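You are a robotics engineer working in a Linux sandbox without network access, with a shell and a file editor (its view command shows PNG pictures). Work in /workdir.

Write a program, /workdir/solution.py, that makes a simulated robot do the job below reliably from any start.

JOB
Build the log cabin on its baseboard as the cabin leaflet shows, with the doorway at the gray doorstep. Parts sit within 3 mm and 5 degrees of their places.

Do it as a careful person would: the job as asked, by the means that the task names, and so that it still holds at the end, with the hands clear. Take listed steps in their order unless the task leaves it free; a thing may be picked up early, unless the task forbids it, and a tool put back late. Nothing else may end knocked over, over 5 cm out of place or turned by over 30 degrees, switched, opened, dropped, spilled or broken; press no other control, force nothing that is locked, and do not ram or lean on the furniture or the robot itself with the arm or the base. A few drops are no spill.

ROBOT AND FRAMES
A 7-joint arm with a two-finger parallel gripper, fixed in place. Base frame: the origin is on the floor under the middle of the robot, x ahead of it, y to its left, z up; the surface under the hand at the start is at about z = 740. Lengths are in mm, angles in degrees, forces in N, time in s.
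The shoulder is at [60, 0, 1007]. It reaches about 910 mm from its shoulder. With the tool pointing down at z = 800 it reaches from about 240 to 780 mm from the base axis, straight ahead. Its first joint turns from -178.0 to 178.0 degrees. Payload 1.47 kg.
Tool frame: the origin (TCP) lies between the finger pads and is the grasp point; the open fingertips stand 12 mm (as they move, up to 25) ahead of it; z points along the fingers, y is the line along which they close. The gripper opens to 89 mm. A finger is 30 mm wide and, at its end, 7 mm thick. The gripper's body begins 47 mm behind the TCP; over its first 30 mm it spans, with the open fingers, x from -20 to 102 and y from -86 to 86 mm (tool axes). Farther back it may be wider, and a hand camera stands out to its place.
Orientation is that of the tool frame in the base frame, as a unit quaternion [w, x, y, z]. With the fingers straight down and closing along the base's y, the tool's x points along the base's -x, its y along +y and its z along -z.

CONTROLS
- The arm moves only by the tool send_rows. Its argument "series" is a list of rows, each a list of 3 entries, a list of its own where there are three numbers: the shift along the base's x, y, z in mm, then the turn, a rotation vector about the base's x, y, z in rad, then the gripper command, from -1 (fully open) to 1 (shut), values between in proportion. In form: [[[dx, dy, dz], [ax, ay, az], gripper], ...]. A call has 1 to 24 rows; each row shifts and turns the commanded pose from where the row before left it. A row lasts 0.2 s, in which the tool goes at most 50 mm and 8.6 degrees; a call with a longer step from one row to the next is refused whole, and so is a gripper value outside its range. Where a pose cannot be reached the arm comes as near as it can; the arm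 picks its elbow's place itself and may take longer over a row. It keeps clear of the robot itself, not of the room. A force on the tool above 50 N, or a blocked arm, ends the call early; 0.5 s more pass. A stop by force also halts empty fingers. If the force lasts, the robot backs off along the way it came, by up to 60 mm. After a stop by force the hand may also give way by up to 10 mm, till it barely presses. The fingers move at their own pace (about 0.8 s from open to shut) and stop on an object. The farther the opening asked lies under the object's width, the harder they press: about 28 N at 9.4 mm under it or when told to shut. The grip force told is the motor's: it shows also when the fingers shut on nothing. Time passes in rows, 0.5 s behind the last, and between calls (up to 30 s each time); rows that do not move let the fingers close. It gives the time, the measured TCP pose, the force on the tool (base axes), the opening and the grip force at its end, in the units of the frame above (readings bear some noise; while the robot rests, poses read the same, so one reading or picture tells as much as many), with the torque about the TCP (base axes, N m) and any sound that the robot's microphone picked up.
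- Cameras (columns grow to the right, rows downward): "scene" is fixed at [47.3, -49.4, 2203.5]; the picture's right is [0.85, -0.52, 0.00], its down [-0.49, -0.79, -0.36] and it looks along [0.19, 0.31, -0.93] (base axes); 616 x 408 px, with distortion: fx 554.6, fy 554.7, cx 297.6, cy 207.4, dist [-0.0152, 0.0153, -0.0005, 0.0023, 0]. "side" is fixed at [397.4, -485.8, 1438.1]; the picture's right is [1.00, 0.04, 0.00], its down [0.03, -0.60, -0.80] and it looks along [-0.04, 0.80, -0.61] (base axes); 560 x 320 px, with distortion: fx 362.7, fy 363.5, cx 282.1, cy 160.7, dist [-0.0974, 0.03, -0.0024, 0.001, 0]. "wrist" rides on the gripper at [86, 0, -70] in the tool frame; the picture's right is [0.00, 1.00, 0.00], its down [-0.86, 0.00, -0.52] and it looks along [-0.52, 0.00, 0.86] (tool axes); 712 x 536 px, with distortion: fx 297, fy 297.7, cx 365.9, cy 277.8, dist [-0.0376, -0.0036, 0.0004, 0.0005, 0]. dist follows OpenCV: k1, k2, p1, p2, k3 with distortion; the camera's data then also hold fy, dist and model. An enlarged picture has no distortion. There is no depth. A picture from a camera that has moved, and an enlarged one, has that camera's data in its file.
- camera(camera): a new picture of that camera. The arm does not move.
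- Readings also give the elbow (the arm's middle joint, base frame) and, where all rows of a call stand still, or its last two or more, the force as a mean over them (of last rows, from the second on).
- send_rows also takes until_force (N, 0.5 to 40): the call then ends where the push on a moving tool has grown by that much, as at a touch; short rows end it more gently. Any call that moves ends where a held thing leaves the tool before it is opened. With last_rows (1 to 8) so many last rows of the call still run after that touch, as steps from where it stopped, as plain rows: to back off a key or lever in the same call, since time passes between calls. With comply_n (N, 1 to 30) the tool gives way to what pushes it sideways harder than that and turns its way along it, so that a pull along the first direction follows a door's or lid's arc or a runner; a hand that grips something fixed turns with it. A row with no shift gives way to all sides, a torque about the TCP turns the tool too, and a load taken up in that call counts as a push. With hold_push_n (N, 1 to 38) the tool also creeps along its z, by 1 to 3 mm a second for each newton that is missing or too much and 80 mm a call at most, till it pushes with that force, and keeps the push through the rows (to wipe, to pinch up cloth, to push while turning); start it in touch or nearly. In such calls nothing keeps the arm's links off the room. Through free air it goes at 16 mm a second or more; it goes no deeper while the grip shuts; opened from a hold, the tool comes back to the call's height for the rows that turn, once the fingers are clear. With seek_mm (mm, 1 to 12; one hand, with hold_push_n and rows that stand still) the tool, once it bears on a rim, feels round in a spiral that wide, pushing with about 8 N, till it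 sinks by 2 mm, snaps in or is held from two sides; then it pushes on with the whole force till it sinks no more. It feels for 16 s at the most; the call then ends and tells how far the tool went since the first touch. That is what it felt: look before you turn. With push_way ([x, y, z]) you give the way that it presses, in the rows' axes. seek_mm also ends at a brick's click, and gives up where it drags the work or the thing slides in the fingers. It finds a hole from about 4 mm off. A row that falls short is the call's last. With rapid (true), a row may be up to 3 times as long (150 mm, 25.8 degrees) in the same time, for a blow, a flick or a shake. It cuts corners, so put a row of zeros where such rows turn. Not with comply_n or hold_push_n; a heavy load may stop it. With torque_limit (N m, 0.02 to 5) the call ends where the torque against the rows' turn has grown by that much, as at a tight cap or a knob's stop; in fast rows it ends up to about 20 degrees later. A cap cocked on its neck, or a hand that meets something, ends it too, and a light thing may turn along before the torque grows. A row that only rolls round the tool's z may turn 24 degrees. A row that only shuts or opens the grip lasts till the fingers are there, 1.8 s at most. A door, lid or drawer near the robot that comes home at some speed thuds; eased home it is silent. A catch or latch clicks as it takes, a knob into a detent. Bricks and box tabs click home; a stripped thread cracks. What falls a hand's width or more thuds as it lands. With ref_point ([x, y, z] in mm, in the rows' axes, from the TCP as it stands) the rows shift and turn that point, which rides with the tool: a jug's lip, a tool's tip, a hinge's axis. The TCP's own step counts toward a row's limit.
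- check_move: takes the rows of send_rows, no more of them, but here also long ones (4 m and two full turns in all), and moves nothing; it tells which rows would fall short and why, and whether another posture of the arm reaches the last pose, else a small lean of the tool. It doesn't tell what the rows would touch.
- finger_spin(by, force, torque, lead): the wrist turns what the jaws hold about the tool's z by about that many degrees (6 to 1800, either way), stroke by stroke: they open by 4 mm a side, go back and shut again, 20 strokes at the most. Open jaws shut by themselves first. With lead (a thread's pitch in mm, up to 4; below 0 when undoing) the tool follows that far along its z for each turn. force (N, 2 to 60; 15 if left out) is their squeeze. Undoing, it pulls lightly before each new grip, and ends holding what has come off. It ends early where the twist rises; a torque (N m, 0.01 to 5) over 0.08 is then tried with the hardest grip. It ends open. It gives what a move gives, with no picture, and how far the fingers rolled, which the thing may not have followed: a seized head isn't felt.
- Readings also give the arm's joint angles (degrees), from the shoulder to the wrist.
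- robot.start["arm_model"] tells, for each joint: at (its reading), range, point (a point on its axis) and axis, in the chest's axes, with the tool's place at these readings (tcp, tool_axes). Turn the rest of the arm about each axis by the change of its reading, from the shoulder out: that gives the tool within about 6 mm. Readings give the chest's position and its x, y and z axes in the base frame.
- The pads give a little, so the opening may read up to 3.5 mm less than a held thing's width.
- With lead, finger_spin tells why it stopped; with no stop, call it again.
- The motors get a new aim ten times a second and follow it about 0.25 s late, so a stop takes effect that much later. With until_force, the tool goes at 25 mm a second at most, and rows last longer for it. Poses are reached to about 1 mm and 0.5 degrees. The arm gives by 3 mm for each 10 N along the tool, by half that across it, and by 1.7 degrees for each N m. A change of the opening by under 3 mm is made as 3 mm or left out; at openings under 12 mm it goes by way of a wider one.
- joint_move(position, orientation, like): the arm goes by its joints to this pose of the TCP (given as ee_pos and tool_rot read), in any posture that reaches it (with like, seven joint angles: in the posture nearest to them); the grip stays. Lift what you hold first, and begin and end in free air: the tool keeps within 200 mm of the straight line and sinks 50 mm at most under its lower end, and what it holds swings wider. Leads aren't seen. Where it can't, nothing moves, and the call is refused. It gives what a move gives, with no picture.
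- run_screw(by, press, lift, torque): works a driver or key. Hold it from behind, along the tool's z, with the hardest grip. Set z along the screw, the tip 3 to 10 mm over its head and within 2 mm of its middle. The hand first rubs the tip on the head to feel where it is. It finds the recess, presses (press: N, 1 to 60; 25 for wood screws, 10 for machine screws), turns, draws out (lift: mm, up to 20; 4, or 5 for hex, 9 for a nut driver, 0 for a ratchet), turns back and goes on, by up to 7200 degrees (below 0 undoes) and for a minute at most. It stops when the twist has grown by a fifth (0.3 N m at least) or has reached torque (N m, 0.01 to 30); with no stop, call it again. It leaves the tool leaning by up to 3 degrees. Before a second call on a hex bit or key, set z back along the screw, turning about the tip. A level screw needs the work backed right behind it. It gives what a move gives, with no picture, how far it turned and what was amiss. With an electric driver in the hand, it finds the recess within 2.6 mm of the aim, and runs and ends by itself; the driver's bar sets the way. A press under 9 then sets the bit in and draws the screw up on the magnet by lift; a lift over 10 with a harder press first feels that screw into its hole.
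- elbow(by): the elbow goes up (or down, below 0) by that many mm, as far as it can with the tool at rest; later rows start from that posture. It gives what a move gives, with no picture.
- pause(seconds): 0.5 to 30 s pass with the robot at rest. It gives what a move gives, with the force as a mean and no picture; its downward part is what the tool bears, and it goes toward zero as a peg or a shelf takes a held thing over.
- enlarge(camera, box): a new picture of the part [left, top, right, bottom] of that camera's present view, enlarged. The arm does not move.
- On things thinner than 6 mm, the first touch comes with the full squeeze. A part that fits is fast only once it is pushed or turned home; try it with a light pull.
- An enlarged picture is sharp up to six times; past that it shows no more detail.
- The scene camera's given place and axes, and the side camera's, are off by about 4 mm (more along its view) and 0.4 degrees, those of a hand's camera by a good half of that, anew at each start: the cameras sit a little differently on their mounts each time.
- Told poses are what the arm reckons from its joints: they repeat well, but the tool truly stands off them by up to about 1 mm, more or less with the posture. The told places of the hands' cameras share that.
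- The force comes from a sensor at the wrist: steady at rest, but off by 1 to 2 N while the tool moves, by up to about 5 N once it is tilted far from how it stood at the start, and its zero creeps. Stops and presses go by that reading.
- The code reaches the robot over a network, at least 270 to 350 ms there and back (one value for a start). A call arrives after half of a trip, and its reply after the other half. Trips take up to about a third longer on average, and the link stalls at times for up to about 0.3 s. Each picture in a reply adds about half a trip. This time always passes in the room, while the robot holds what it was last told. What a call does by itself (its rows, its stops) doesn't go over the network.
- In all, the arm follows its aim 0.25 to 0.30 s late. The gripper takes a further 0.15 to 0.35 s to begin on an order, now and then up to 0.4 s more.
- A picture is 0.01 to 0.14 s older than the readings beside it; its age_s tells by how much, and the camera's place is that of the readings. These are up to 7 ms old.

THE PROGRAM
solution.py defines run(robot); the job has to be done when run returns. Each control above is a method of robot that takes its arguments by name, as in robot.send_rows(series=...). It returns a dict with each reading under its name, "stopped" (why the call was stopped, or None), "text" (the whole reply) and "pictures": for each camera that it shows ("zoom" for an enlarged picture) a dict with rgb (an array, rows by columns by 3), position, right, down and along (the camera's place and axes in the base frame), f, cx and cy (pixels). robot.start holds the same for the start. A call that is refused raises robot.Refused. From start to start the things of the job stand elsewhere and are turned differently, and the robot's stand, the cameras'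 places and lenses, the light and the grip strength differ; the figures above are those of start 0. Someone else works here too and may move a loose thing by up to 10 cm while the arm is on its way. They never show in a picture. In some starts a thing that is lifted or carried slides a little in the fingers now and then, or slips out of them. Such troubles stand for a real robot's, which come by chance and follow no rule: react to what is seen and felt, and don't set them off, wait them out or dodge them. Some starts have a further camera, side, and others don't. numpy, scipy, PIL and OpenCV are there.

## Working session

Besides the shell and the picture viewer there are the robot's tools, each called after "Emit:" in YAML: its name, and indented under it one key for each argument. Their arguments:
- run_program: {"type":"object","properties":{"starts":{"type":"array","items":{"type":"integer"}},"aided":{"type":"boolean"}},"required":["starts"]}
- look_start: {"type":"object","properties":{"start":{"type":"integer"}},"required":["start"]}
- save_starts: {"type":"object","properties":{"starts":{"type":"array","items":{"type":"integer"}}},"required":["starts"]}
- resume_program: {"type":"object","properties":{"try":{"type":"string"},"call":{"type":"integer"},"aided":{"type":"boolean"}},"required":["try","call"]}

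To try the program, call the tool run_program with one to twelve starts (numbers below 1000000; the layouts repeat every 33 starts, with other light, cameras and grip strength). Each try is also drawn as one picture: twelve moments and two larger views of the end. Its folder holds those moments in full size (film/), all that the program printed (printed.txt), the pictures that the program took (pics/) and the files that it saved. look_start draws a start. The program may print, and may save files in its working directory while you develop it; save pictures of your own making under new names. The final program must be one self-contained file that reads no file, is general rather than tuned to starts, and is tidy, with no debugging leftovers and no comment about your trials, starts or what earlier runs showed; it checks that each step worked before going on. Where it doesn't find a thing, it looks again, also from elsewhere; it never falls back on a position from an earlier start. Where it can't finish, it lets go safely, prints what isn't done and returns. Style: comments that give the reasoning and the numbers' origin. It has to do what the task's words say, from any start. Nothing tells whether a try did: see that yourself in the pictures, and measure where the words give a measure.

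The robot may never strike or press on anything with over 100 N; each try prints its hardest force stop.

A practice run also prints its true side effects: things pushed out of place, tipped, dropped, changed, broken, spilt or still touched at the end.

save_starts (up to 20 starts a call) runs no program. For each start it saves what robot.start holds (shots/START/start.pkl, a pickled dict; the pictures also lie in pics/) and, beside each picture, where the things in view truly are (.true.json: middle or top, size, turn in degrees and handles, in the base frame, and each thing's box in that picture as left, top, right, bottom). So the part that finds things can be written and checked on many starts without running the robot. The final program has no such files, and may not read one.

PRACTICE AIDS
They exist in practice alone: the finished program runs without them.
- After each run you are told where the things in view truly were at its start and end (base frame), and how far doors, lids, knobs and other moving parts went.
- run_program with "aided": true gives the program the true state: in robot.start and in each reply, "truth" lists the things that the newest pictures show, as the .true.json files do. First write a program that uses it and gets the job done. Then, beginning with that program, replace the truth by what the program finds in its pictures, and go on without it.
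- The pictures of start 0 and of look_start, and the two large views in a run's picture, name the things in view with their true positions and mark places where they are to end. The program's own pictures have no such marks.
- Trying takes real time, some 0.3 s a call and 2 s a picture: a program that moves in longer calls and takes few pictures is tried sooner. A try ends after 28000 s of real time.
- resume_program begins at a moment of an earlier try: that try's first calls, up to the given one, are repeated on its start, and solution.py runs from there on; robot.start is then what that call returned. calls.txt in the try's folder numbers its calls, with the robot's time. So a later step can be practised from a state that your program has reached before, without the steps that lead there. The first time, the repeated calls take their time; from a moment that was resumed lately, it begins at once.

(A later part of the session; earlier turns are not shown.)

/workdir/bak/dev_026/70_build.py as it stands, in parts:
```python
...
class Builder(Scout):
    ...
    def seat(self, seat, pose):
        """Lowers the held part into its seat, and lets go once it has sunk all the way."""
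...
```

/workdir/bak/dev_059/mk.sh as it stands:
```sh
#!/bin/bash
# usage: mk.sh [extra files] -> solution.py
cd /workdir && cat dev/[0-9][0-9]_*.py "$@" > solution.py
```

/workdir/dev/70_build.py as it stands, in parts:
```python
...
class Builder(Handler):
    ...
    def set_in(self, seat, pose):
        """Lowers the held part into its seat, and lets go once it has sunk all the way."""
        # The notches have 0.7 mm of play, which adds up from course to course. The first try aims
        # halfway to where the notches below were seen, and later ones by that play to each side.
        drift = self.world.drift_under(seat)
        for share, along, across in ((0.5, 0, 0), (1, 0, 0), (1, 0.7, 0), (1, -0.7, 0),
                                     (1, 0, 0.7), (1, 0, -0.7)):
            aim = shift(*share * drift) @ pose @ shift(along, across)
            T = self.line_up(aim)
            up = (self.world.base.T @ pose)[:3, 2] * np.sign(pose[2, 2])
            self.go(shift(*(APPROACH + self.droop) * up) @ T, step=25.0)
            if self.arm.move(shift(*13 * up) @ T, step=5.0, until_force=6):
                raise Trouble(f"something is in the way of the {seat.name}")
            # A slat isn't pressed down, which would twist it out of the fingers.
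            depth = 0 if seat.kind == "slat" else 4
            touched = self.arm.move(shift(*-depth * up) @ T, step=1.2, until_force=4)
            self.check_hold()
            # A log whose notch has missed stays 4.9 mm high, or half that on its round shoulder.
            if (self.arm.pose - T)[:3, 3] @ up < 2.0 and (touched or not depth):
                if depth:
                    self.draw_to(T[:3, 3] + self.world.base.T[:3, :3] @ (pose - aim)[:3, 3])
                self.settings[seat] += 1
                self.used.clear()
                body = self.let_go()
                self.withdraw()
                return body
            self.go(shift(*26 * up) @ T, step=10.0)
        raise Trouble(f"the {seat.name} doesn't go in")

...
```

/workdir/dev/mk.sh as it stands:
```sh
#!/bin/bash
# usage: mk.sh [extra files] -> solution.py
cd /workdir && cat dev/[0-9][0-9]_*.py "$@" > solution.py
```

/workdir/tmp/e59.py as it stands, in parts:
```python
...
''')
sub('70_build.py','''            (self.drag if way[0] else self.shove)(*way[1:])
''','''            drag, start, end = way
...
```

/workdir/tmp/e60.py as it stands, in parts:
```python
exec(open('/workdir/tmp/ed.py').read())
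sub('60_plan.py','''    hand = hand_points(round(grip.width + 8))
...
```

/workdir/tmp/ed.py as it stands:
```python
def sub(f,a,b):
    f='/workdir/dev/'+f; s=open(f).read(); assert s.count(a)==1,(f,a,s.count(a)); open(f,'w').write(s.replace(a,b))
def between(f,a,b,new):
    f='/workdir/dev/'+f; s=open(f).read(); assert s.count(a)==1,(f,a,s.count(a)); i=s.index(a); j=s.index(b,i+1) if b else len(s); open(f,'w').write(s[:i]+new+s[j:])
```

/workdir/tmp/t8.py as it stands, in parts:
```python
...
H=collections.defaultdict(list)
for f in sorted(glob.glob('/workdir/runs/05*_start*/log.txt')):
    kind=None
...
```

View /workdir/tmp/a.png

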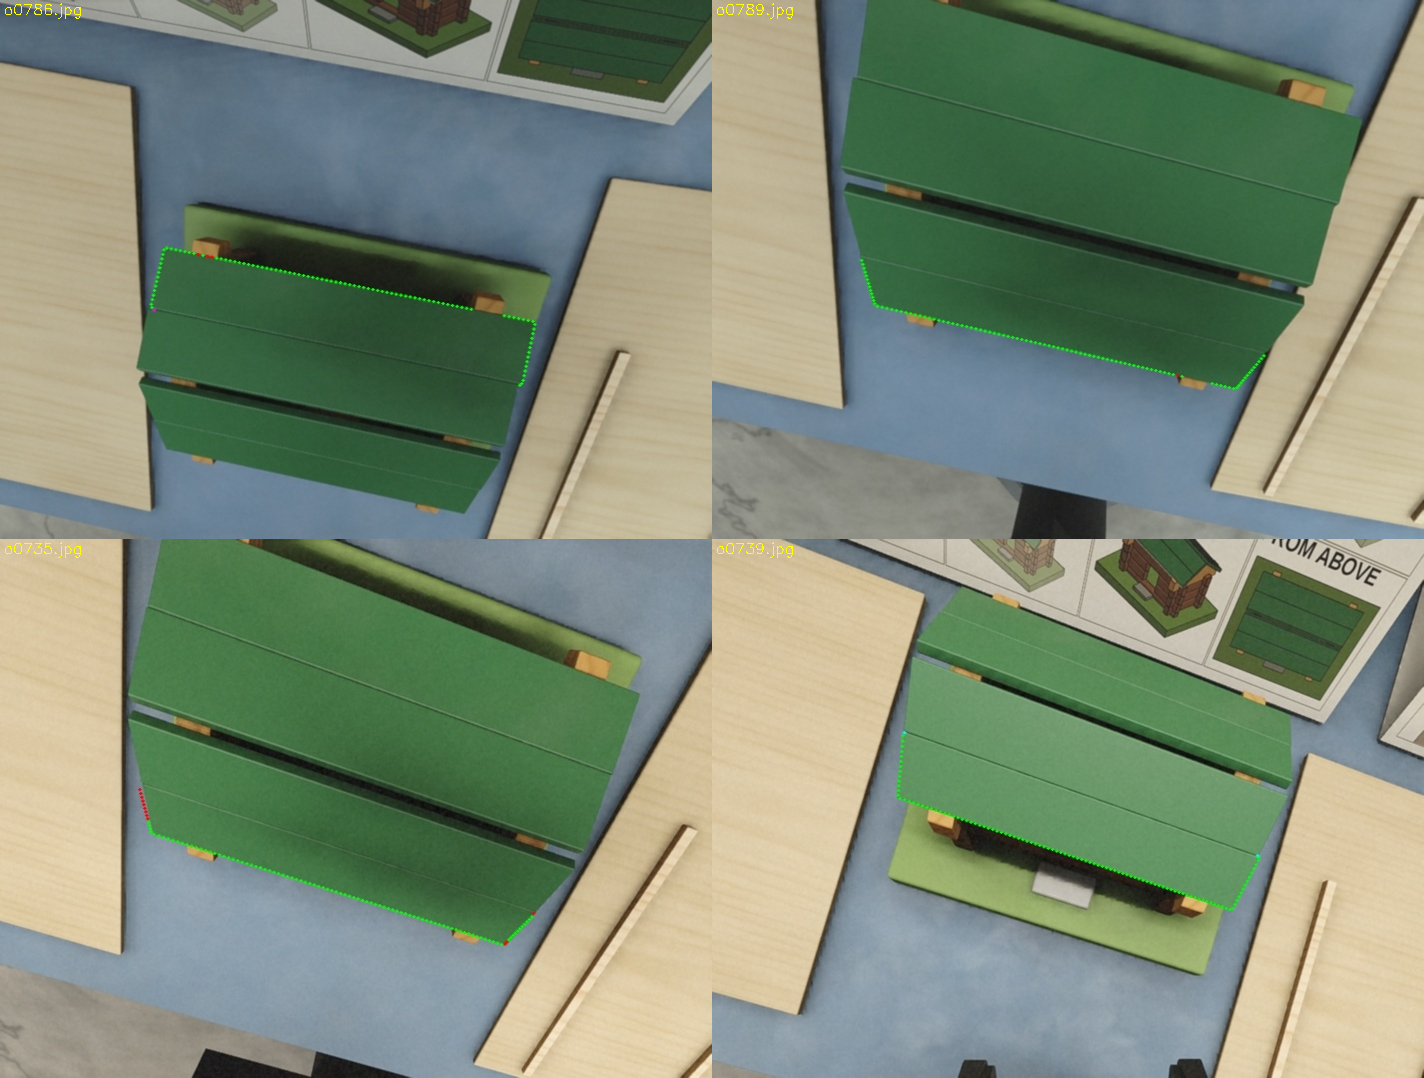

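```bash
cd /workdir; python3 - <<'E'
exec(open('/workdir/tmp/ed.py').read())
sub('70_build.py','depth = 0 if seat.kind == "slat" else 4','depth = 0 if seat.kind == "slat" else 6')
E
grep -c SLIP runs/0[45]*_start*/log.txt | grep -v ":0" | sed 's/runs\///; s/\/log.txt//' | tr '\n' ' '; dev/mk.sh dev/zz_debug.py
```

```text
041_start66:2 041_start70:1 041_start71:2 041_start72:2 041_start75:2 044_start81:2 044_start83:3 044_start84:1 044_start87:3 049_start70:1 050_start88:5 050_start92:2 051_start100:2 051_start106:3 051_start108:2 051_start109:1 051_start110:4 053_start114:5 053_start117:2 053_start118:1 055_start126:5 055_start127:1 055_start129:4 055_start130:2 055_start135:3 057_start138:5 057_start139:5 057_start141:2 057_start142:1 057_start145:1 057_start146:1 057_start147:4 058_start142:1 059_start154:2 
```

Emit:
run_program:
  starts: [88,106,110,114,126,129,135,138,139,141,142,147]

```text
start 88: the program ran to its end; ended at 1720 s after 1003 calls; force stops 0; side effects: none; picture: runs/060_start88/film.png
truly, at the start (base frame, mm): cabin baseboard middle [424.0, -43.0, 755.0], turned -95.0 degrees; end wall log middle [255.0, 419.0, 759.0], turned -118.0 degrees; end wall log middle [241.0, 207.0, 759.0], turned 115.0 degrees; doorway log middle [410.0, 163.0, 759.0], turned 0.0 degrees; doorway log middle [512.0, 133.0, 759.0], turned 18.0 degrees; long wall log middle [396.0, 314.0, 759.0], turned -90.0 degrees; end wall log middle [306.0, 347.0, 759.0], turned -90.0 degrees; end wall log middle [305.0, 201.0, 759.0], turned -90.0 degrees; doorway log middle [308.0, -503.0, 747.0], turned 172.0 degrees; doorway log middle [416.0, -497.0, 755.0], turned 29.0 degrees; long wall log middle [441.0, 313.0, 759.0], turned -90.0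 degrees; end wall log middle [351.0, 347.0, 759.0], turned -90.0 degrees; end wall log middle [350.0, 201.0, 759.0], turned -90.0 degrees; long wall log middle [486.0, 313.0, 759.0], turned -90.0 degrees; long wall log middle [531.0, 312.0, 759.0], turned -90.0 degrees; cabin gable middle [480.0, -288.0, 775.0], turned -89.0 degrees
truly, at the end (base frame, mm): cabin baseboard middle [424.0, -43.0, 755.0], turned -95.0 degrees; end wall log middle [439.0, 32.0, 809.0], turned 176.0 degrees; end wall log middle [425.0, -119.0, 809.0], turned -5.0 degrees; doorway log middle [399.0, 18.0, 780.0], turned -94.0 degrees; doorway log middle [389.0, -98.0, 780.0], turned 85.0 degrees; long wall log middle [470.0, -47.0, 780.0], turned -95.0 degrees; end wall log middle [439.0, 32.0, 790.0], turned 174.0 degrees; end wall log middle [439.0, 32.0, 771.0], turned 175.0 degrees; doorway log middle [389.0, -97.0, 800.0], turned 84.0 degrees; doorway log middle [399.0, 17.0, 800.0], turned -95.0 degrees; long wall log middle [469.0, -47.0, 800.0], turned -95.0 degrees; end wall log middle [425.0, -119.0, 790.0], turned 175.0 degrees; end wall log middle [426.0, -120.0, 771.0], turned 175.0 degrees; long wall log middle [470.0, -46.0, 819.0], turned -95.0 degrees; long wall log middle [394.0, -40.0, 819.0], turned -95.0 degrees; cabin gable middle [438.0, 32.0, 845.0], turned -5.0 degrees
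With 20 parts to go: stopped in row 6: the held thing left the tool; the commanded pose is now the measured one.
With 12 parts to go: the doorway log isn't where it was seen.
With 8 parts to go: stopped in row 1: the arm was blocked (arm near the robot's body); the commanded pose is now the measured one.
With 8 parts to go: stopped in row 1: the arm was blocked (arm near the robot's body); the commanded pose is now the measured one.
With 8 parts to go: stopped in row 1: the arm was blocked (arm near the robot's body); the commanded pose is now the measured one.
With 8 parts to go: stopped in row 1: the arm was blocked (arm near the robot's body); the commanded pose is now the measured one.
The cabin is built; each part was seen in its seat.

start 106: the program ran to its end; ended at 1346 s after 785 calls; force stops 0; side effects: none; picture: runs/060_start106/film.png
truly, at the start (base frame, mm): cabin baseboard middle [399.0, -50.0, 755.0], turned -101.0 degrees; end wall log middle [269.0, 334.0, 759.0], turned -88.0 degrees; end wall log middle [274.0, 188.0, 759.0], turned -88.0 degrees; doorway log middle [425.0, 156.0, 759.0], turned 2.0 degrees; doorway log middle [525.0, 159.0, 759.0], turned 2.0 degrees; long wall log middle [405.0, 306.0, 759.0], turned -88.0 degrees; end wall log middle [314.0, 400.0, 759.0], turned -86.0 degrees; end wall log middle [313.0, 197.0, 759.0], turned -84.0 degrees; doorway log middle [235.0, -482.0, 755.0], turned 132.0 degrees; doorway log middle [381.0, -471.0, 759.0], turned 35.0 degrees; long wall log middle [450.0, 307.0, 759.0], turned -88.0 degrees; end wall log middle [359.0, 337.0, 759.0], turned -88.0 degrees; end wall log middle [364.0, 191.0, 759.0], turned -88.0 degrees; long wall log middle [495.0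, 308.0, 759.0], turned -88.0 degrees; long wall log middle [548.0, 398.0, 759.0], turned 76.0 degrees; cabin gable middle [492.0, -302.0, 775.0], turned -85.0 degrees
truly, at the end (base frame, mm): cabin baseboard middle [399.0, -50.0, 755.0], turned -100.0 degrees; end wall log middle [393.0, -126.0, 790.0], turned 169.0 degrees; end wall log middle [421.0, 23.0, 771.0], turned 170.0 degrees; doorway log middle [379.0, 12.0, 780.0], turned -100.0 degrees; doorway log middle [359.0, -102.0, 780.0], turned 79.0 degrees; long wall log middle [444.0, -59.0, 780.0], turned -101.0 degrees; end wall log middle [393.0, -126.0, 809.0], turned 170.0 degrees; end wall log middle [393.0, -126.0, 771.0], turned 170.0 degrees; doorway log middle [380.0, 11.0, 800.0], turned -100.0 degrees; doorway log middle [359.0, -101.0, 800.0], turned 79.0 degrees; long wall log middle [444.0, -58.0, 800.0], turned -100.0 degrees; end wall log middle [420.0, 23.0, 809.0], turned 169.0 degrees; end wall log middle [420.0, 23.0, 790.0], turned 169.0 degrees; long wall log middle [443.0, -58.0, 819.0], turned -101.0 degrees; long wall log middle [369.0, -44.0, 819.0], turned 80.0 degrees; cabin gable middle [419.0, 23.0, 845.0], turned -10.0 degrees
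The cabin is built; each part was seen in its seat.

start 110: the program ran to its end; ended at 1444 s after 858 calls; force stops 0; side effects: none; picture: runs/060_start110/film.png
truly, at the start (base frame, mm): cabin baseboard middle [444.0, 115.0, 755.0], turned -87.0 degrees; end wall log middle [253.0, 485.0, 759.0], turned 83.0 degrees; end wall log middle [265.0, 352.0, 759.0], turned -90.0 degrees; doorway log middle [467.0, 263.0, 750.0], turned -2.0 degrees; doorway log middle [515.0, 315.0, 759.0], turned 0.0 degrees; long wall log middle [400.0, 465.0, 759.0], turned -90.0 degrees; end wall log middle [310.0, 498.0, 759.0], turned -90.0 degrees; end wall log middle [310.0, 352.0, 759.0], turned -90.0 degrees; doorway log middle [220.0, -342.0, 747.0], turned 118.0 degrees; doorway log middle [364.0, -334.0, 750.0], turned 2.0 degrees; long wall log middle [445.0, 465.0, 759.0], turned -90.0 degrees; end wall log middle [355.0, 498.0, 759.0], turned -90.0 degrees; end wall log middle [355.0, 352.0, 759.0], turned -90.0 degrees; long wall log middle [490.0, 465.0, 759.0], turned -90.0 degrees; long wall log middle [553.0, 536.0, 759.0], turned -69.0 degrees; cabin gable middle [491.0, -129.0, 775.0], turned -90.0 degrees
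truly, at the end (base frame, mm): cabin baseboard middle [444.0, 115.0, 755.0], turned -87.0 degrees; end wall log middle [456.0, 40.0, 790.0], turned 2.0 degrees; end wall log middle [448.0, 191.0, 771.0], turned -177.0 degrees; doorway log middle [417.0, 56.0, 780.0], turned 93.0 degrees; doorway log middle [411.0, 170.0, 800.0], turned -87.0 degrees; long wall log middle [490.0, 117.0, 780.0], turned -87.0 degrees; end wall log middle [448.0, 191.0, 809.0], turned -177.0 degrees; end wall log middle [456.0, 39.0, 771.0], turned -177.0 degrees; doorway log middle [417.0, 56.0, 800.0], turned 92.0 degrees; doorway log middle [411.0, 170.0, 780.0], turned -86.0 degrees; long wall log middle [490.0, 118.0, 800.0], turned -87.0 degrees; end wall log middle [455.0, 39.0, 809.0], turned -177.0 degrees; end wall log middle [448.0, 191.0, 790.0], turned -177.0 degrees; long wall log middle [489.0, 117.0, 819.0], turned -88.0 degrees; long wall log middle [413.0, 113.0, 819.0], turned -88.0 degrees; cabin gable middle [448.0, 191.0, 845.0], turned 3.0 degrees
With 10 parts to go: stopped in row 1: the held thing left the tool; the commanded pose is now the measured one.
The cabin is built; each part was seen in its seat.

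start 114: the program ran to its end; ended at 1575 s after 882 calls; force stops 0; side effects: none; picture: runs/060_start114/film.png
truly, at the start (base frame, mm): cabin baseboard middle [349.0, 463.0, 755.0], turned -49.0 degrees; end wall log middle [-62.0, 659.0, 759.0], turned 143.0 degrees; end wall log middle [82.0, 506.0, 759.0], turned -46.0 degrees; doorway log middle [215.0, 585.0, 759.0], turned 44.0 degrees; doorway log middle [286.0, 655.0, 759.0], turned 44.0 degrees; long wall log middle [99.0, 682.0, 759.0], turned -46.0 degrees; end wall log middle [12.0, 642.0, 759.0], turned -46.0 degrees; end wall log middle [114.0, 538.0, 759.0], turned -46.0 degrees; doorway log middle [599.0, 48.0, 750.0], turned 46.0 degrees; doorway log middle [705.0, 156.0, 755.0], turned -166.0 degrees; long wall log middle [131.0, 713.0, 759.0], turned -46.0 degrees; end wall log middle [44.0, 674.0, 759.0], turned -46.0 degrees; end wall log middle [146.0, 569.0, 759.0], turned -46.0 degrees; long wall log middle [163.0, 745.0, 759.0], turned -46.0 degrees; long wall log middle [196.0, 776.0, 759.0], turned -46.0 degrees; cabin gable middle [586.0, 331.0, 775.0], turned -47.0 degrees
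truly, at the end (base frame, mm): cabin baseboard middle [349.0, 463.0, 755.0], turned -49.0 degrees; end wall log middle [305.0, 526.0, 809.0], turned 42.0 degrees; end wall log middle [305.0, 525.0, 771.0], turned -138.0 degrees; doorway log middle [365.0, 401.0, 780.0], turned 132.0 degrees; doorway log middle [288.0, 486.0, 800.0], turned -49.0 degrees; long wall log middle [383.0, 494.0, 780.0], turned -48.0 degrees; end wall log middle [405.0, 412.0, 790.0], turned -139.0 degrees; end wall log middle [405.0, 412.0, 771.0], turned -139.0 degrees; doorway log middle [288.0, 486.0, 780.0], turned -49.0 degrees; doorway log middle [364.0, 400.0, 800.0], turned 131.0 degrees; long wall log middle [383.0, 494.0, 800.0], turned -48.0 degrees; end wall log middle [405.0, 411.0, 809.0], turned -138.0 degrees; end wall log middle [305.0, 525.0, 790.0], turned -138.0 degrees; long wall log middle [383.0, 493.0, 819.0], turned -49.0 degrees; long wall log middle [326.0, 443.0, 819.0], turned -49.0 degrees; cabin gable middle [304.0, 526.0, 845.0], turned 41.0 degrees
With 11 parts to go: the doorway log has turned between the pads.
With 4 parts to go: stopped in row 7: the held thing left the tool; the commanded pose is now the measured one.
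The cabin is built; each part was seen in its seat.

start 126: the program ran to its end; ended at 1792 s after 997 calls; force stops 0; side effects: none; picture: runs/060_start126/film.png
truly, at the start (base frame, mm): cabin baseboard middle [382.0, 472.0, 755.0], turned -38.0 degrees; end wall log middle [-23.0, 610.0, 759.0], turned -45.0 degrees; end wall log middle [80.0, 507.0, 759.0], turned -45.0 degrees; doorway log middle [215.0, 574.0, 759.0], turned 152.0 degrees; doorway log middle [283.0, 658.0, 759.0], turned 45.0 degrees; long wall log middle [95.0, 682.0, 759.0], turned -45.0 degrees; end wall log middle [8.0, 642.0, 759.0], turned -45.0 degrees; end wall log middle [142.0, 500.0, 759.0], turned 134.0 degrees; doorway log middle [514.0, -3.0, 747.0], turned 128.0 degrees; doorway log middle [627.0, 95.0, 759.0], turned -120.0 degrees; long wall log middle [127.0, 714.0, 759.0], turned -45.0 degrees; end wall log middle [40.0, 674.0, 759.0], turned -45.0 degrees; end wall log middle [144.0, 571.0, 759.0], turned -45.0 degrees; long wall log middle [159.0, 746.0, 759.0], turned -45.0 degrees; long wall log middle [191.0, 778.0, 759.0], turned -45.0 degrees; cabin gable middle [579.0, 317.0, 775.0], turned -41.0 degrees
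truly, at the end (base frame, mm): cabin baseboard middle [382.0, 472.0, 755.0], turned -38.0 degrees; end wall log middle [447.0, 432.0, 790.0], turned -128.0 degrees; end wall log middle [447.0, 432.0, 771.0], turned -128.0 degrees; doorway log middle [409.0, 413.0, 780.0], turned 143.0 degrees; doorway log middle [318.0, 482.0, 800.0], turned -38.0 degrees; long wall log middle [363.0, 448.0, 819.0], turned 142.0 degrees; end wall log middle [326.0, 524.0, 809.0], turned -128.0 degrees; end wall log middle [327.0, 524.0, 771.0], turned 52.0 degrees; doorway log middle [409.0, 413.0, 800.0], turned 142.0 degrees; doorway log middle [318.0, 483.0, 780.0], turned -37.0 degrees; long wall log middle [410.0, 508.0, 780.0], turned -37.0 degrees; end wall log middle [447.0, 432.0, 809.0], turned -128.0 degrees; end wall log middle [326.0, 524.0, 790.0], turned -128.0 degrees; long wall log middle [410.0, 508.0, 800.0], turned -38.0 degrees; long wall log middle [410.0, 508.0, 819.0], turned 142.0 degrees; cabin gable middle [326.0, 525.0, 845.0], turned 52.0 degrees
With 18 parts to go: stopped in row 6: the held thing left the tool; the commanded pose is now the measured one.
With 14 parts to go: the end log isn't where it was seen.
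With 14 parts to go: the end log isn't where it was seen.
With 11 parts to go: the fingers shut to 0 mm on the doorway log.
With 11 parts to go: the fingers shut to 0 mm on the doorway log.
The cabin is built; each part was seen in its seat.

start 129: the program ran to its end; ended at 1680 s after 977 calls; force stops 0; side effects: none; picture: runs/060_start129/film.png
truly, at the start (base frame, mm): cabin baseboard middle [292.0, 471.0, 755.0], turned -49.0 degrees; end wall log middle [-59.0, 646.0, 759.0], turned -45.0 degrees; end wall log middle [45.0, 542.0, 759.0], turned -45.0 degrees; doorway log middle [177.0, 622.0, 759.0], turned 45.0 degrees; doorway log middle [247.0, 693.0, 759.0], turned 45.0 degrees; long wall log middle [60.0, 718.0, 759.0], turned -45.0 degrees; end wall log middle [-27.0, 677.0, 759.0], turned -45.0 degrees; end wall log middle [76.0, 574.0, 759.0], turned -45.0 degrees; doorway log middle [506.0, 80.0, 759.0], turned -3.0 degrees; doorway log middle [629.0, 222.0, 759.0], turned -83.0 degrees; long wall log middle [92.0, 750.0, 759.0], turned -45.0 degrees; end wall log middle [-28.0, 752.0, 759.0], turned 129.0 degrees; end wall log middle [108.0, 606.0, 759.0], turned -45.0 degrees; long wall log middle [124.0, 781.0, 759.0], turned -45.0 degrees; long wall log middle [156.0, 813.0, 759.0], turned -45.0 degrees; cabin gable middle [543.0, 374.0, 775.0], turned -46.0 degrees
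truly, at the end (base frame, mm): cabin baseboard middle [292.0, 471.0, 755.0], turned -49.0 degrees; end wall log middle [348.0, 419.0, 790.0], turned -140.0 degrees; end wall log middle [249.0, 535.0, 771.0], turned -139.0 degrees; doorway log middle [231.0, 495.0, 800.0], turned -49.0 degrees; doorway log middle [306.0, 409.0, 800.0], turned 131.0 degrees; long wall log middle [327.0, 501.0, 780.0], turned 131.0 degrees; end wall log middle [248.0, 535.0, 809.0], turned -139.0 degrees; end wall log middle [347.0, 419.0, 771.0], turned -139.0 degrees; doorway log middle [232.0, 495.0, 780.0], turned -49.0 degrees; doorway log middle [307.0, 408.0, 780.0], turned 131.0 degrees; long wall log middle [326.0, 501.0, 800.0], turned -49.0 degrees; end wall log middle [348.0, 420.0, 809.0], turned 41.0 degrees; end wall log middle [248.0, 534.0, 790.0], turned -139.0 degrees; long wall log middle [327.0, 502.0, 819.0], turned -49.0 degrees; long wall log middle [270.0, 452.0, 819.0], turned -49.0 degrees; cabin gable middle [249.0, 534.0, 845.0], turned 41.0 degrees
With 18 parts to go: stopped in row 5: the held thing left the tool; the commanded pose is now the measured one.
With 18 parts to go: the long log has turned between the pads.
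With 3 parts to go: stopped in row 5: the held thing left the tool; the commanded pose is now the measured one.
The cabin is built; each part was seen in its seat.

start 135: the program ran to its end; ended at 1578 s after 892 calls; force stops 0; side effects: none; picture: runs/060_start135/film.png
truly, at the start (base frame, mm): cabin baseboard middle [304.0, 470.0, 755.0], turned -49.0 degrees; end wall log middle [-100.0, 597.0, 759.0], turned -43.0 degrees; end wall log middle [7.0, 497.0, 759.0], turned -43.0 degrees; doorway log middle [132.0, 627.0, 759.0], turned -40.0 degrees; doorway log middle [204.0, 655.0, 759.0], turned 47.0 degrees; long wall log middle [16.0, 673.0, 759.0], turned -43.0 degrees; end wall log middle [-69.0, 630.0, 759.0], turned -43.0 degrees; end wall log middle [37.0, 530.0, 759.0], turned -43.0 degrees; doorway log middle [545.0, 65.0, 759.0], turned 115.0 degrees; doorway log middle [648.0, 170.0, 759.0], turned 99.0 degrees; long wall log middle [-7.0, 774.0, 759.0], turned 140.0 degrees; end wall log middle [-39.0, 662.0, 759.0], turned -43.0 degrees; end wall log middle [68.0, 563.0, 759.0], turned -43.0 degrees; long wall log middle [78.0, 739.0, 759.0], turned -43.0 degrees; long wall log middle [108.0, 772.0, 759.0], turned -43.0 degrees; cabin gable middle [523.0, 296.0, 775.0], turned -46.0 degrees
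truly, at the end (base frame, mm): cabin baseboard middle [304.0, 470.0, 755.0], turned -49.0 degrees; end wall log middle [360.0, 418.0, 790.0], turned -139.0 degrees; end wall log middle [260.0, 532.0, 771.0], turned -139.0 degrees; doorway log middle [244.0, 493.0, 800.0], turned -49.0 degrees; doorway log middle [319.0, 407.0, 800.0], turned 131.0 degrees; long wall log middle [339.0, 500.0, 780.0], turned -49.0 degrees; end wall log middle [260.0, 533.0, 809.0], turned -139.0 degrees; end wall log middle [360.0, 418.0, 771.0], turned -139.0 degrees; doorway log middle [244.0, 493.0, 780.0], turned -49.0 degrees; doorway log middle [319.0, 407.0, 780.0], turned 130.0 degrees; long wall log middle [281.0, 450.0, 819.0], turned 131.0 degrees; end wall log middle [360.0, 418.0, 809.0], turned -139.0 degrees; end wall log middle [260.0, 532.0, 790.0], turned -138.0 degrees; long wall log middle [339.0, 500.0, 800.0], turned -49.0 degrees; long wall log middle [338.0, 500.0, 819.0], turned -49.0 degrees; cabin gable middle [260.0, 532.0, 845.0], turned 41.0 degrees
With 6 parts to go: stopped in row 4: the held thing left the tool; the commanded pose is now the measured one.
With 5 parts to go: the right gable of course 7 doesn't go in.
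The cabin is built; each part was seen in its seat.

start 138: the program ran to its end; ended at 1356 s after 810 calls; force stops 0; side effects: none; picture: runs/060_start138/film.png
truly, at the start (base frame, mm): cabin baseboard middle [446.0, 372.0, 755.0], turned -46.0 degrees; end wall log middle [2.0, 563.0, 759.0], turned -21.0 degrees; end wall log middle [166.0, 426.0, 759.0], turned -43.0 degrees; doorway log middle [341.0, 512.0, 759.0], turned -147.0 degrees; doorway log middle [364.0, 583.0, 759.0], turned 47.0 degrees; long wall log middle [175.0, 602.0, 759.0], turned -43.0 degrees; end wall log middle [90.0, 559.0, 759.0], turned -43.0 degrees; end wall log middle [197.0, 459.0, 759.0], turned -43.0 degrees; doorway log middle [699.0, 26.0, 759.0], turned -111.0 degrees; doorway log middle [803.0, 101.0, 759.0], turned -178.0 degrees; long wall log middle [206.0, 635.0, 759.0], turned -43.0 degrees; end wall log middle [121.0, 592.0, 759.0], turned -43.0 degrees; end wall log middle [227.0, 492.0, 759.0], turned -43.0 degrees; long wall log middle [237.0, 668.0, 759.0], turned -43.0 degrees; long wall log middle [268.0, 701.0, 759.0], turned -43.0 degrees; cabin gable middle [669.0, 240.0, 775.0], turned -48.0 degrees
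truly, at the end (base frame, mm): cabin baseboard middle [446.0, 372.0, 755.0], turned -46.0 degrees; end wall log middle [399.0, 432.0, 809.0], turned -136.0 degrees; end wall log middle [398.0, 431.0, 771.0], turned -136.0 degrees; doorway log middle [384.0, 391.0, 780.0], turned -46.0 degrees; doorway log middle [385.0, 391.0, 800.0], turned -46.0 degrees; long wall log middle [479.0, 403.0, 780.0], turned -46.0 degrees; end wall log middle [505.0, 323.0, 790.0], turned -136.0 degrees; end wall log middle [505.0, 322.0, 771.0], turned -136.0 degrees; doorway log middle [464.0, 309.0, 780.0], turned 134.0 degrees; doorway log middle [465.0, 310.0, 800.0], turned 134.0 degrees; long wall log middle [479.0, 404.0, 800.0], turned -46.0 degrees; end wall log middle [505.0, 323.0, 809.0], turned -136.0 degrees; end wall log middle [399.0, 431.0, 790.0], turned -136.0 degrees; long wall log middle [479.0, 404.0, 819.0], turned -46.0 degrees; long wall log middle [425.0, 351.0, 819.0], turned -46.0 degrees; cabin gable middle [399.0, 431.0, 845.0], turned 44.0 degrees
With 18 parts to go: the long log isn't where it was seen.
With 18 parts to go: the long log isn't where it was seen.
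The cabin is built; each part was seen in its seat.

start 139: the program ran to its end; ended at 1614 s after 929 calls; force stops 0; side effects: none; picture: runs/060_start139/film.png
truly, at the start (base frame, mm): cabin baseboard middle [399.0, -50.0, 755.0], turned -101.0 degrees; end wall log middle [269.0, 334.0, 759.0], turned -88.0 degrees; end wall log middle [274.0, 188.0, 759.0], turned -88.0 degrees; doorway log middle [425.0, 156.0, 759.0], turned 2.0 degrees; doorway log middle [525.0, 159.0, 759.0], turned 2.0 degrees; long wall log middle [405.0, 306.0, 759.0], turned -88.0 degrees; end wall log middle [314.0, 400.0, 759.0], turned -86.0 degrees; end wall log middle [313.0, 197.0, 759.0], turned -84.0 degrees; doorway log middle [235.0, -482.0, 755.0], turned 132.0 degrees; doorway log middle [381.0, -471.0, 759.0], turned 35.0 degrees; long wall log middle [450.0, 307.0, 759.0], turned -88.0 degrees; end wall log middle [359.0, 337.0, 759.0], turned -88.0 degrees; end wall log middle [364.0, 191.0, 759.0], turned -88.0 degrees; long wall log middle [495.0, 308.0, 759.0], turned -88.0 degrees; long wall log middle [548.0, 398.0, 759.0], turned 76.0 degrees; cabin gable middle [492.0, -302.0, 775.0], turned -85.0 degrees
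truly, at the end (base frame, mm): cabin baseboard middle [398.0, -50.0, 755.0], turned -100.0 degrees; end wall log middle [392.0, -127.0, 790.0], turned 170.0 degrees; end wall log middle [420.0, 23.0, 771.0], turned 170.0 degrees; doorway log middle [379.0, 11.0, 780.0], turned -100.0 degrees; doorway log middle [358.0, -102.0, 780.0], turned 80.0 degrees; long wall log middle [443.0, -59.0, 780.0], turned -100.0 degrees; end wall log middle [393.0, -126.0, 809.0], turned 170.0 degrees; end wall log middle [393.0, -127.0, 771.0], turned 169.0 degrees; doorway log middle [379.0, 11.0, 800.0], turned -101.0 degrees; doorway log middle [358.0, -102.0, 800.0], turned 80.0 degrees; long wall log middle [444.0, -59.0, 800.0], turned -100.0 degrees; end wall log middle [420.0, 23.0, 809.0], turned 170.0 degrees; end wall log middle [420.0, 23.0, 790.0], turned 170.0 degrees; long wall log middle [369.0, -45.0, 819.0], turned 80.0 degrees; long wall log middle [443.0, -58.0, 819.0], turned 80.0 degrees; cabin gable middle [420.0, 23.0, 845.0], turned -10.0 degrees
With 14 parts to go: the end log isn't where it was seen.
With 8 parts to go: stopped in row 4: the held thing left the tool; the commanded pose is now the measured one.
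The cabin is built; each part was seen in its seat.

start 141: the program ran to its end; ended at 1658 s after 914 calls; force stops 0; side effects: none; picture: runs/060_start141/film.png
truly, at the start (base frame, mm): cabin baseboard middle [506.0, 106.0, 755.0], turned -94.0 degrees; end wall log middle [293.0, 548.0, 759.0], turned -131.0 degrees; end wall log middle [315.0, 352.0, 759.0], turned -90.0 degrees; doorway log middle [507.0, 296.0, 759.0], turned 91.0 degrees; doorway log middle [561.0, 261.0, 747.0], turned 167.0 degrees; long wall log middle [450.0, 465.0, 759.0], turned -90.0 degrees; end wall log middle [360.0, 498.0, 759.0], turned -90.0 degrees; end wall log middle [360.0, 352.0, 759.0], turned -90.0 degrees; doorway log middle [301.0, -335.0, 759.0], turned 60.0 degrees; doorway log middle [390.0, -338.0, 759.0], turned -161.0 degrees; long wall log middle [495.0, 465.0, 759.0], turned -90.0 degrees; end wall log middle [405.0, 498.0, 759.0], turned -90.0 degrees; end wall log middle [405.0, 352.0, 759.0], turned -90.0 degrees; long wall log middle [540.0, 465.0, 759.0], turned -90.0 degrees; long wall log middle [585.0, 465.0, 759.0], turned -90.0 degrees; cabin gable middle [530.0, -140.0, 775.0], turned -87.0 degrees
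truly, at the end (base frame, mm): cabin baseboard middle [442.0, 125.0, 755.0], turned -80.0 degrees; end wall log middle [437.0, 201.0, 809.0], turned -170.0 degrees; end wall log middle [463.0, 51.0, 771.0], turned 9.0 degrees; doorway log middle [403.0, 176.0, 800.0], turned -80.0 degrees; doorway log middle [422.0, 63.0, 800.0], turned 100.0 degrees; long wall log middle [487.0, 133.0, 780.0], turned -80.0 degrees; end wall log middle [462.0, 52.0, 790.0], turned -170.0 degrees; end wall log middle [437.0, 201.0, 771.0], turned -171.0 degrees; doorway log middle [403.0, 176.0, 780.0], turned -80.0 degrees; doorway log middle [422.0, 64.0, 780.0], turned 100.0 degrees; long wall log middle [487.0, 133.0, 800.0], turned -80.0 degrees; end wall log middle [462.0, 51.0, 809.0], turned -170.0 degrees; end wall log middle [437.0, 201.0, 790.0], turned -170.0 degrees; long wall log middle [487.0, 132.0, 819.0], turned -80.0 degrees; long wall log middle [412.0, 120.0, 819.0], turned -80.0 degrees; cabin gable middle [437.0, 201.0, 845.0], turned -170.0 degrees
With 20 parts to go: the baseboard isn't where it was seen.
With 6 parts to go: the gable has slid in the fingers.
With 6 parts to go: the gable has slid in the fingers.
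The cabin is built; each part was seen in its seat.

start 142: the program ran to its end; ended at 1419 s after 840 calls; force stops 0; side effects: none; picture: runs/060_start142/film.png
truly, at the start (base frame, mm): cabin baseboard middle [500.0, 122.0, 755.0], turned -85.0 degrees; end wall log middle [314.0, 550.0, 759.0], turned -94.0 degrees; end wall log middle [316.0, 346.0, 759.0], turned -91.0 degrees; doorway log middle [466.0, 307.0, 759.0], turned -1.0 degrees; doorway log middle [566.0, 305.0, 759.0], turned -1.0 degrees; long wall log middle [453.0, 457.0, 759.0], turned -91.0 degrees; end wall log middle [365.0, 532.0, 759.0], turned 75.0 degrees; end wall log middle [361.0, 345.0, 759.0], turned -91.0 degrees; doorway log middle [374.0, -322.0, 759.0], turned 9.0 degrees; doorway log middle [569.0, -310.0, 759.0], turned 93.0 degrees; long wall log middle [498.0, 456.0, 759.0], turned -91.0 degrees; end wall log middle [408.0, 490.0, 759.0], turned -91.0 degrees; end wall log middle [406.0, 345.0, 759.0], turned -91.0 degrees; long wall log middle [543.0, 456.0, 759.0], turned -91.0 degrees; long wall log middle [588.0, 455.0, 759.0], turned -91.0 degrees; cabin gable middle [532.0, -137.0, 775.0], turned -85.0 degrees
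truly, at the end (base frame, mm): cabin baseboard middle [500.0, 122.0, 755.0], turned -85.0 degrees; end wall log middle [514.0, 47.0, 790.0], turned -175.0 degrees; end wall log middle [501.0, 198.0, 771.0], turned -175.0 degrees; doorway log middle [475.0, 62.0, 780.0], turned 94.0 degrees; doorway log middle [465.0, 175.0, 800.0], turned -85.0 degrees; long wall log middle [545.0, 125.0, 780.0], turned -85.0 degrees; end wall log middle [501.0, 198.0, 809.0], turned 5.0 degrees; end wall log middle [514.0, 46.0, 771.0], turned -175.0 degrees; doorway log middle [465.0, 176.0, 780.0], turned -86.0 degrees; doorway log middle [475.0, 62.0, 800.0], turned 95.0 degrees; long wall log middle [545.0, 125.0, 800.0], turned -85.0 degrees; end wall log middle [501.0, 198.0, 790.0], turned -175.0 degrees; end wall log middle [514.0, 47.0, 809.0], turned -175.0 degrees; long wall log middle [545.0, 126.0, 819.0], turned -85.0 degrees; long wall log middle [470.0, 119.0, 819.0], turned -85.0 degrees; cabin gable middle [501.0, 198.0, 845.0], turned 4.0 degrees
With 15 parts to go: stopped in row 7: the held thing left the tool; the commanded pose is now the measured one.
The cabin is built; each part was seen in its seat.

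start 147: the program ran to its end; ended at 1521 s after 855 calls; force stops 0; side effects: none; picture: runs/060_start147/film.png
truly, at the start (base frame, mm): cabin baseboard middle [349.0, 463.0, 755.0], turned -49.0 degrees; end wall log middle [-62.0, 659.0, 759.0], turned 143.0 degrees; end wall log middle [82.0, 506.0, 759.0], turned -46.0 degrees; doorway log middle [215.0, 585.0, 759.0], turned 44.0 degrees; doorway log middle [286.0, 655.0, 759.0], turned 44.0 degrees; long wall log middle [99.0, 682.0, 759.0], turned -46.0 degrees; end wall log middle [12.0, 642.0, 759.0], turned -46.0 degrees; end wall log middle [114.0, 538.0, 759.0], turned -46.0 degrees; doorway log middle [599.0, 48.0, 750.0], turned 46.0 degrees; doorway log middle [705.0, 156.0, 755.0], turned -166.0 degrees; long wall log middle [131.0, 713.0, 759.0], turned -46.0 degrees; end wall log middle [44.0, 674.0, 759.0], turned -46.0 degrees; end wall log middle [146.0, 569.0, 759.0], turned -46.0 degrees; long wall log middle [163.0, 745.0, 759.0], turned -46.0 degrees; long wall log middle [196.0, 776.0, 759.0], turned -46.0 degrees; cabin gable middle [586.0, 331.0, 775.0], turned -47.0 degrees
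truly, at the end (base frame, mm): cabin baseboard middle [349.0, 463.0, 755.0], turned -49.0 degrees; end wall log middle [305.0, 526.0, 809.0], turned 42.0 degrees; end wall log middle [305.0, 525.0, 771.0], turned -138.0 degrees; doorway log middle [365.0, 402.0, 780.0], turned 131.0 degrees; doorway log middle [289.0, 486.0, 800.0], turned -48.0 degrees; long wall log middle [383.0, 494.0, 780.0], turned -48.0 degrees; end wall log middle [405.0, 412.0, 790.0], turned -138.0 degrees; end wall log middle [405.0, 412.0, 771.0], turned -139.0 degrees; doorway log middle [288.0, 486.0, 780.0], turned -48.0 degrees; doorway log middle [364.0, 401.0, 800.0], turned 131.0 degrees; long wall log middle [383.0, 494.0, 800.0], turned -48.0 degrees; end wall log middle [405.0, 412.0, 809.0], turned -139.0 degrees; end wall log middle [305.0, 526.0, 790.0], turned -138.0 degrees; long wall log middle [383.0, 493.0, 819.0], turned -49.0 degrees; long wall log middle [326.0, 443.0, 819.0], turned -49.0 degrees; cabin gable middle [304.0, 525.0, 845.0], turned 42.0 degrees
With 11 parts to go: the doorway log has turned between the pads.
With 8 parts to go: stopped in row 5: the held thing left the tool; the commanded pose is now the measured one.
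The cabin is built; each part was seen in its seat.
```

```bash
cd /workdir; grep -n -B14 -A40 -m1 "arm near the robot" runs/060_start88/log.txt | cut -c1-220; grep -l "near the robot" runs/*/log.txt
```

```text
100-590  examine end [373.6 453.5 750. ] yaw 0.2 pitch -0.0 roll -0.0 m 0.50
101-599  pick end [373.6 453.5 750. ] yaw 0.2 pitch -0.0 roll -0.0 m 0.43 hold [ 0.   0.  17.7] lean 0 open 34.4 -> 14.3
102-602  line_up dhold [0.33, -0.02, -0.63, 0.01, 0.63, 0.1] m 0.64 dbase [-0.41, -0.71, -0.09] m 0.60
103-   h 0.1 True
104-616 == right end log of course 5 off 0.45 [-1.3  0.  -0.1 -0.1  0.  -0.1] m 0.73 t 1069
105-616 fetch back long log of course 6
106-624  examine long [485.6 312.  759. ] yaw 89.5 pitch 0.0 roll 0.0 m 0.63
107-633  pick long [485.6 311.4 759. ] yaw 89.5 pitch 0.0 roll 0.0 m 0.57 hold [-7.   0.  17.7] lean 0 open 26.4 -> 14.3
108-636  line_up dhold [0.39, -0.0, -0.21, -0.0, -0.05, -0.0] m 0.72 dbase [0.08, 0.01, -0.01] m 0.71
109-   h 3.5 True
110-643  line_up dhold [0.04, 0.02, 0.86, -0.0, -0.9, -0.03] m 0.72 dbase [0.14, 0.06, -0.02] m 0.72
111-   h 2.5 True
112-650  line_up dhold [-0.14, -0.04, 0.29, -0.0, -1.08, 0.07] m 0.73 dbase [0.05, -0.0, 0.03] m 0.73
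113-   h 1.8 True
114:   ! 661 send_rows stopped in row 1: the arm was blocked (arm near the robot's body); the commanded pose is now the measured one [-0.2, 0.7, 0.0]
115-TROUBLE With 8 parts to go: stopped in row 1: the arm was blocked (arm near the robot's body); the commanded pose is now the measured one.
116-662 fetch back long log of course 6
117-   ! 666 send_rows stopped in row 1: the arm was blocked (arm near the robot's body); the commanded pose is now the measured one [0.1, 0.9, 0.1]
118-TROUBLE With 8 parts to go: stopped in row 1: the arm was blocked (arm near the robot's body); the commanded pose is now the measured one.
119-667  stock: missing {} surplus {}
120-   ! 668 send_rows stopped in row 1: the arm was blocked (arm near the robot's body); the commanded pose is now the measured one [-0.2, 1.1, -0.2]
121-TROUBLE With 8 parts to go: stopped in row 1: the arm was blocked (arm near the robot's body); the commanded pose is now the measured one.
122-669  stock: missing {} surplus {}
123-   ! 670 send_rows stopped in row 1: the arm was blocked (arm near the robot's body); the commanded pose is now the measured one [-0.1, 0.9, 0.2]
124-TROUBLE With 8 parts to go: stopped in row 1: the arm was blocked (arm near the robot's body); the commanded pose is now the measured one.
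125-671  stock: missing {} surplus {}
126-   short: from [290.8 -91.5 958.6  -2.9  14.7 -32.8] [-79.1, -69.0, 19.8, 168.7, 54.2, 87.1, -76.6] 
127-   to [310.2  24.6 967.    4.6 -20.8 -26.5] strain 0.85 
128-   at [329.7  -0.8 965.5   3.2 -14.  -27.7] [-59.1, -114.7, 48.2, 167.6, 64.3, 93.2, -48.0] [-0.3, 0.5, 0.7]
129-   short: from [329.6  -0.8 965.5   3.3 -13.9 -27.6] [-59.4, -114.4, 48.1, 167.5, 64.2, 93.2, -48.2] 
130-   to [310.2  24.6 967.    4.6 -20.8 -26.5] strain 0.82 
131-   at [328.5   0.1 965.4   3.4 -14.4 -27.7] [-58.6, -115.3, 48.4, 167.7, 64.0, 93.3, -47.7] [-0.2, 0.4, 0.4]
132-   short: from [328.5   0.3 965.5   3.4 -14.4 -27.7] [-58.6, -115.3, 48.4, 167.6, 64.0, 93.3, -47.6] 
133-   to [310.2  24.6 967.    4.6 -20.8 -26.5] strain 0.82 
134-   at [327.5   2.3 965.4   3.4 -14.4 -27.7] [-58.1, -115.7, 48.4, 167.6, 63.7, 93.6, -47.2] [0.0, 0.6, 0.7]
135-   unwind 722 [-122.5, -53.8, 76.9, 80.9, 54.3, 106.0, -33.3] [0.8, 10.6, -0.3, 85.4, 0.0, 84.1, 0.0] clock: 1242.4
136-ee_pos: [590.0, 4.7, 1079.6]
137-tool_rot: [0.001,
138-732  stock done: missing {} surplus {} ['long [468.  -46.  820.8] yaw 85.0 pitch 0.0 roll -168.2 m 0.76']
139-732 fetch back long log of course 6
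140-738  examine long [468.4 -46.2 820.2] yaw 85.0 pitch 0.1 roll 1.7 m 0.78
141-744 == back long log of course 6 off 0.35 [-1.  -0.2  0.3 -0.3  0.1 -0. ] m 0.78 t 1284
142-744 fetch front long log of course 6
143-750  examine long [530.3 311.8 759. ] yaw 89.5 pitch 0.0 roll 0.0 m 0.62
144-760  pick long [530.6 312.  759. ] yaw 89.6 pitch 0.0 roll 0.0 m 0.55 hold [-7.   0.  17.7] lean 0 open 26.4 -> 14.3
145-763  line_up dhold [-0.33, -0.01, -0.33, -0.0, 0.76, 0.03] m 0.67 dbase [0.28, 0.1, -0.07] m 0.78
146-   h 0.5 True
147-776 == front long log of course 6 off 0.13 [-0.1 -0.1  0.4  0.1  0.1 -0.2] m 0.73 t 1339
148-776 fetch left gable of course 7
149-782  examine gable [ 478.7 -288.7  774.8] yaw 91.0 pitch 0.0 roll -0.0 m 0.63
150-792  pick gable [ 479.  -288.7  774.8] yaw 90.8 pitch 0.0 roll -0.0 m 0.73 hold [-0.  -0.  28.2] lean 0 open 26.4 -> 14.3
151-795  line_up dhold [0.65, -0.07, 0.16, -0.03, 0.12, 0.08] m 0.60 dbase [0.13, -0.45, 0.05] m 0.58
152-   h 0.6 True
153-808 == left gable of course 7 off 0.35 [-1.   0.2 -0.1 -0.   0.1  0.1] m 0.62 t 1393
154-808 fetch right gable of course 7
runs/034_start8/log.txt
runs/036_start19/log.txt
runs/037_start19/log.txt
runs/041_start66/log.txt
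runs/044_start85/log.txt
runs/060_start88/log.txt
```

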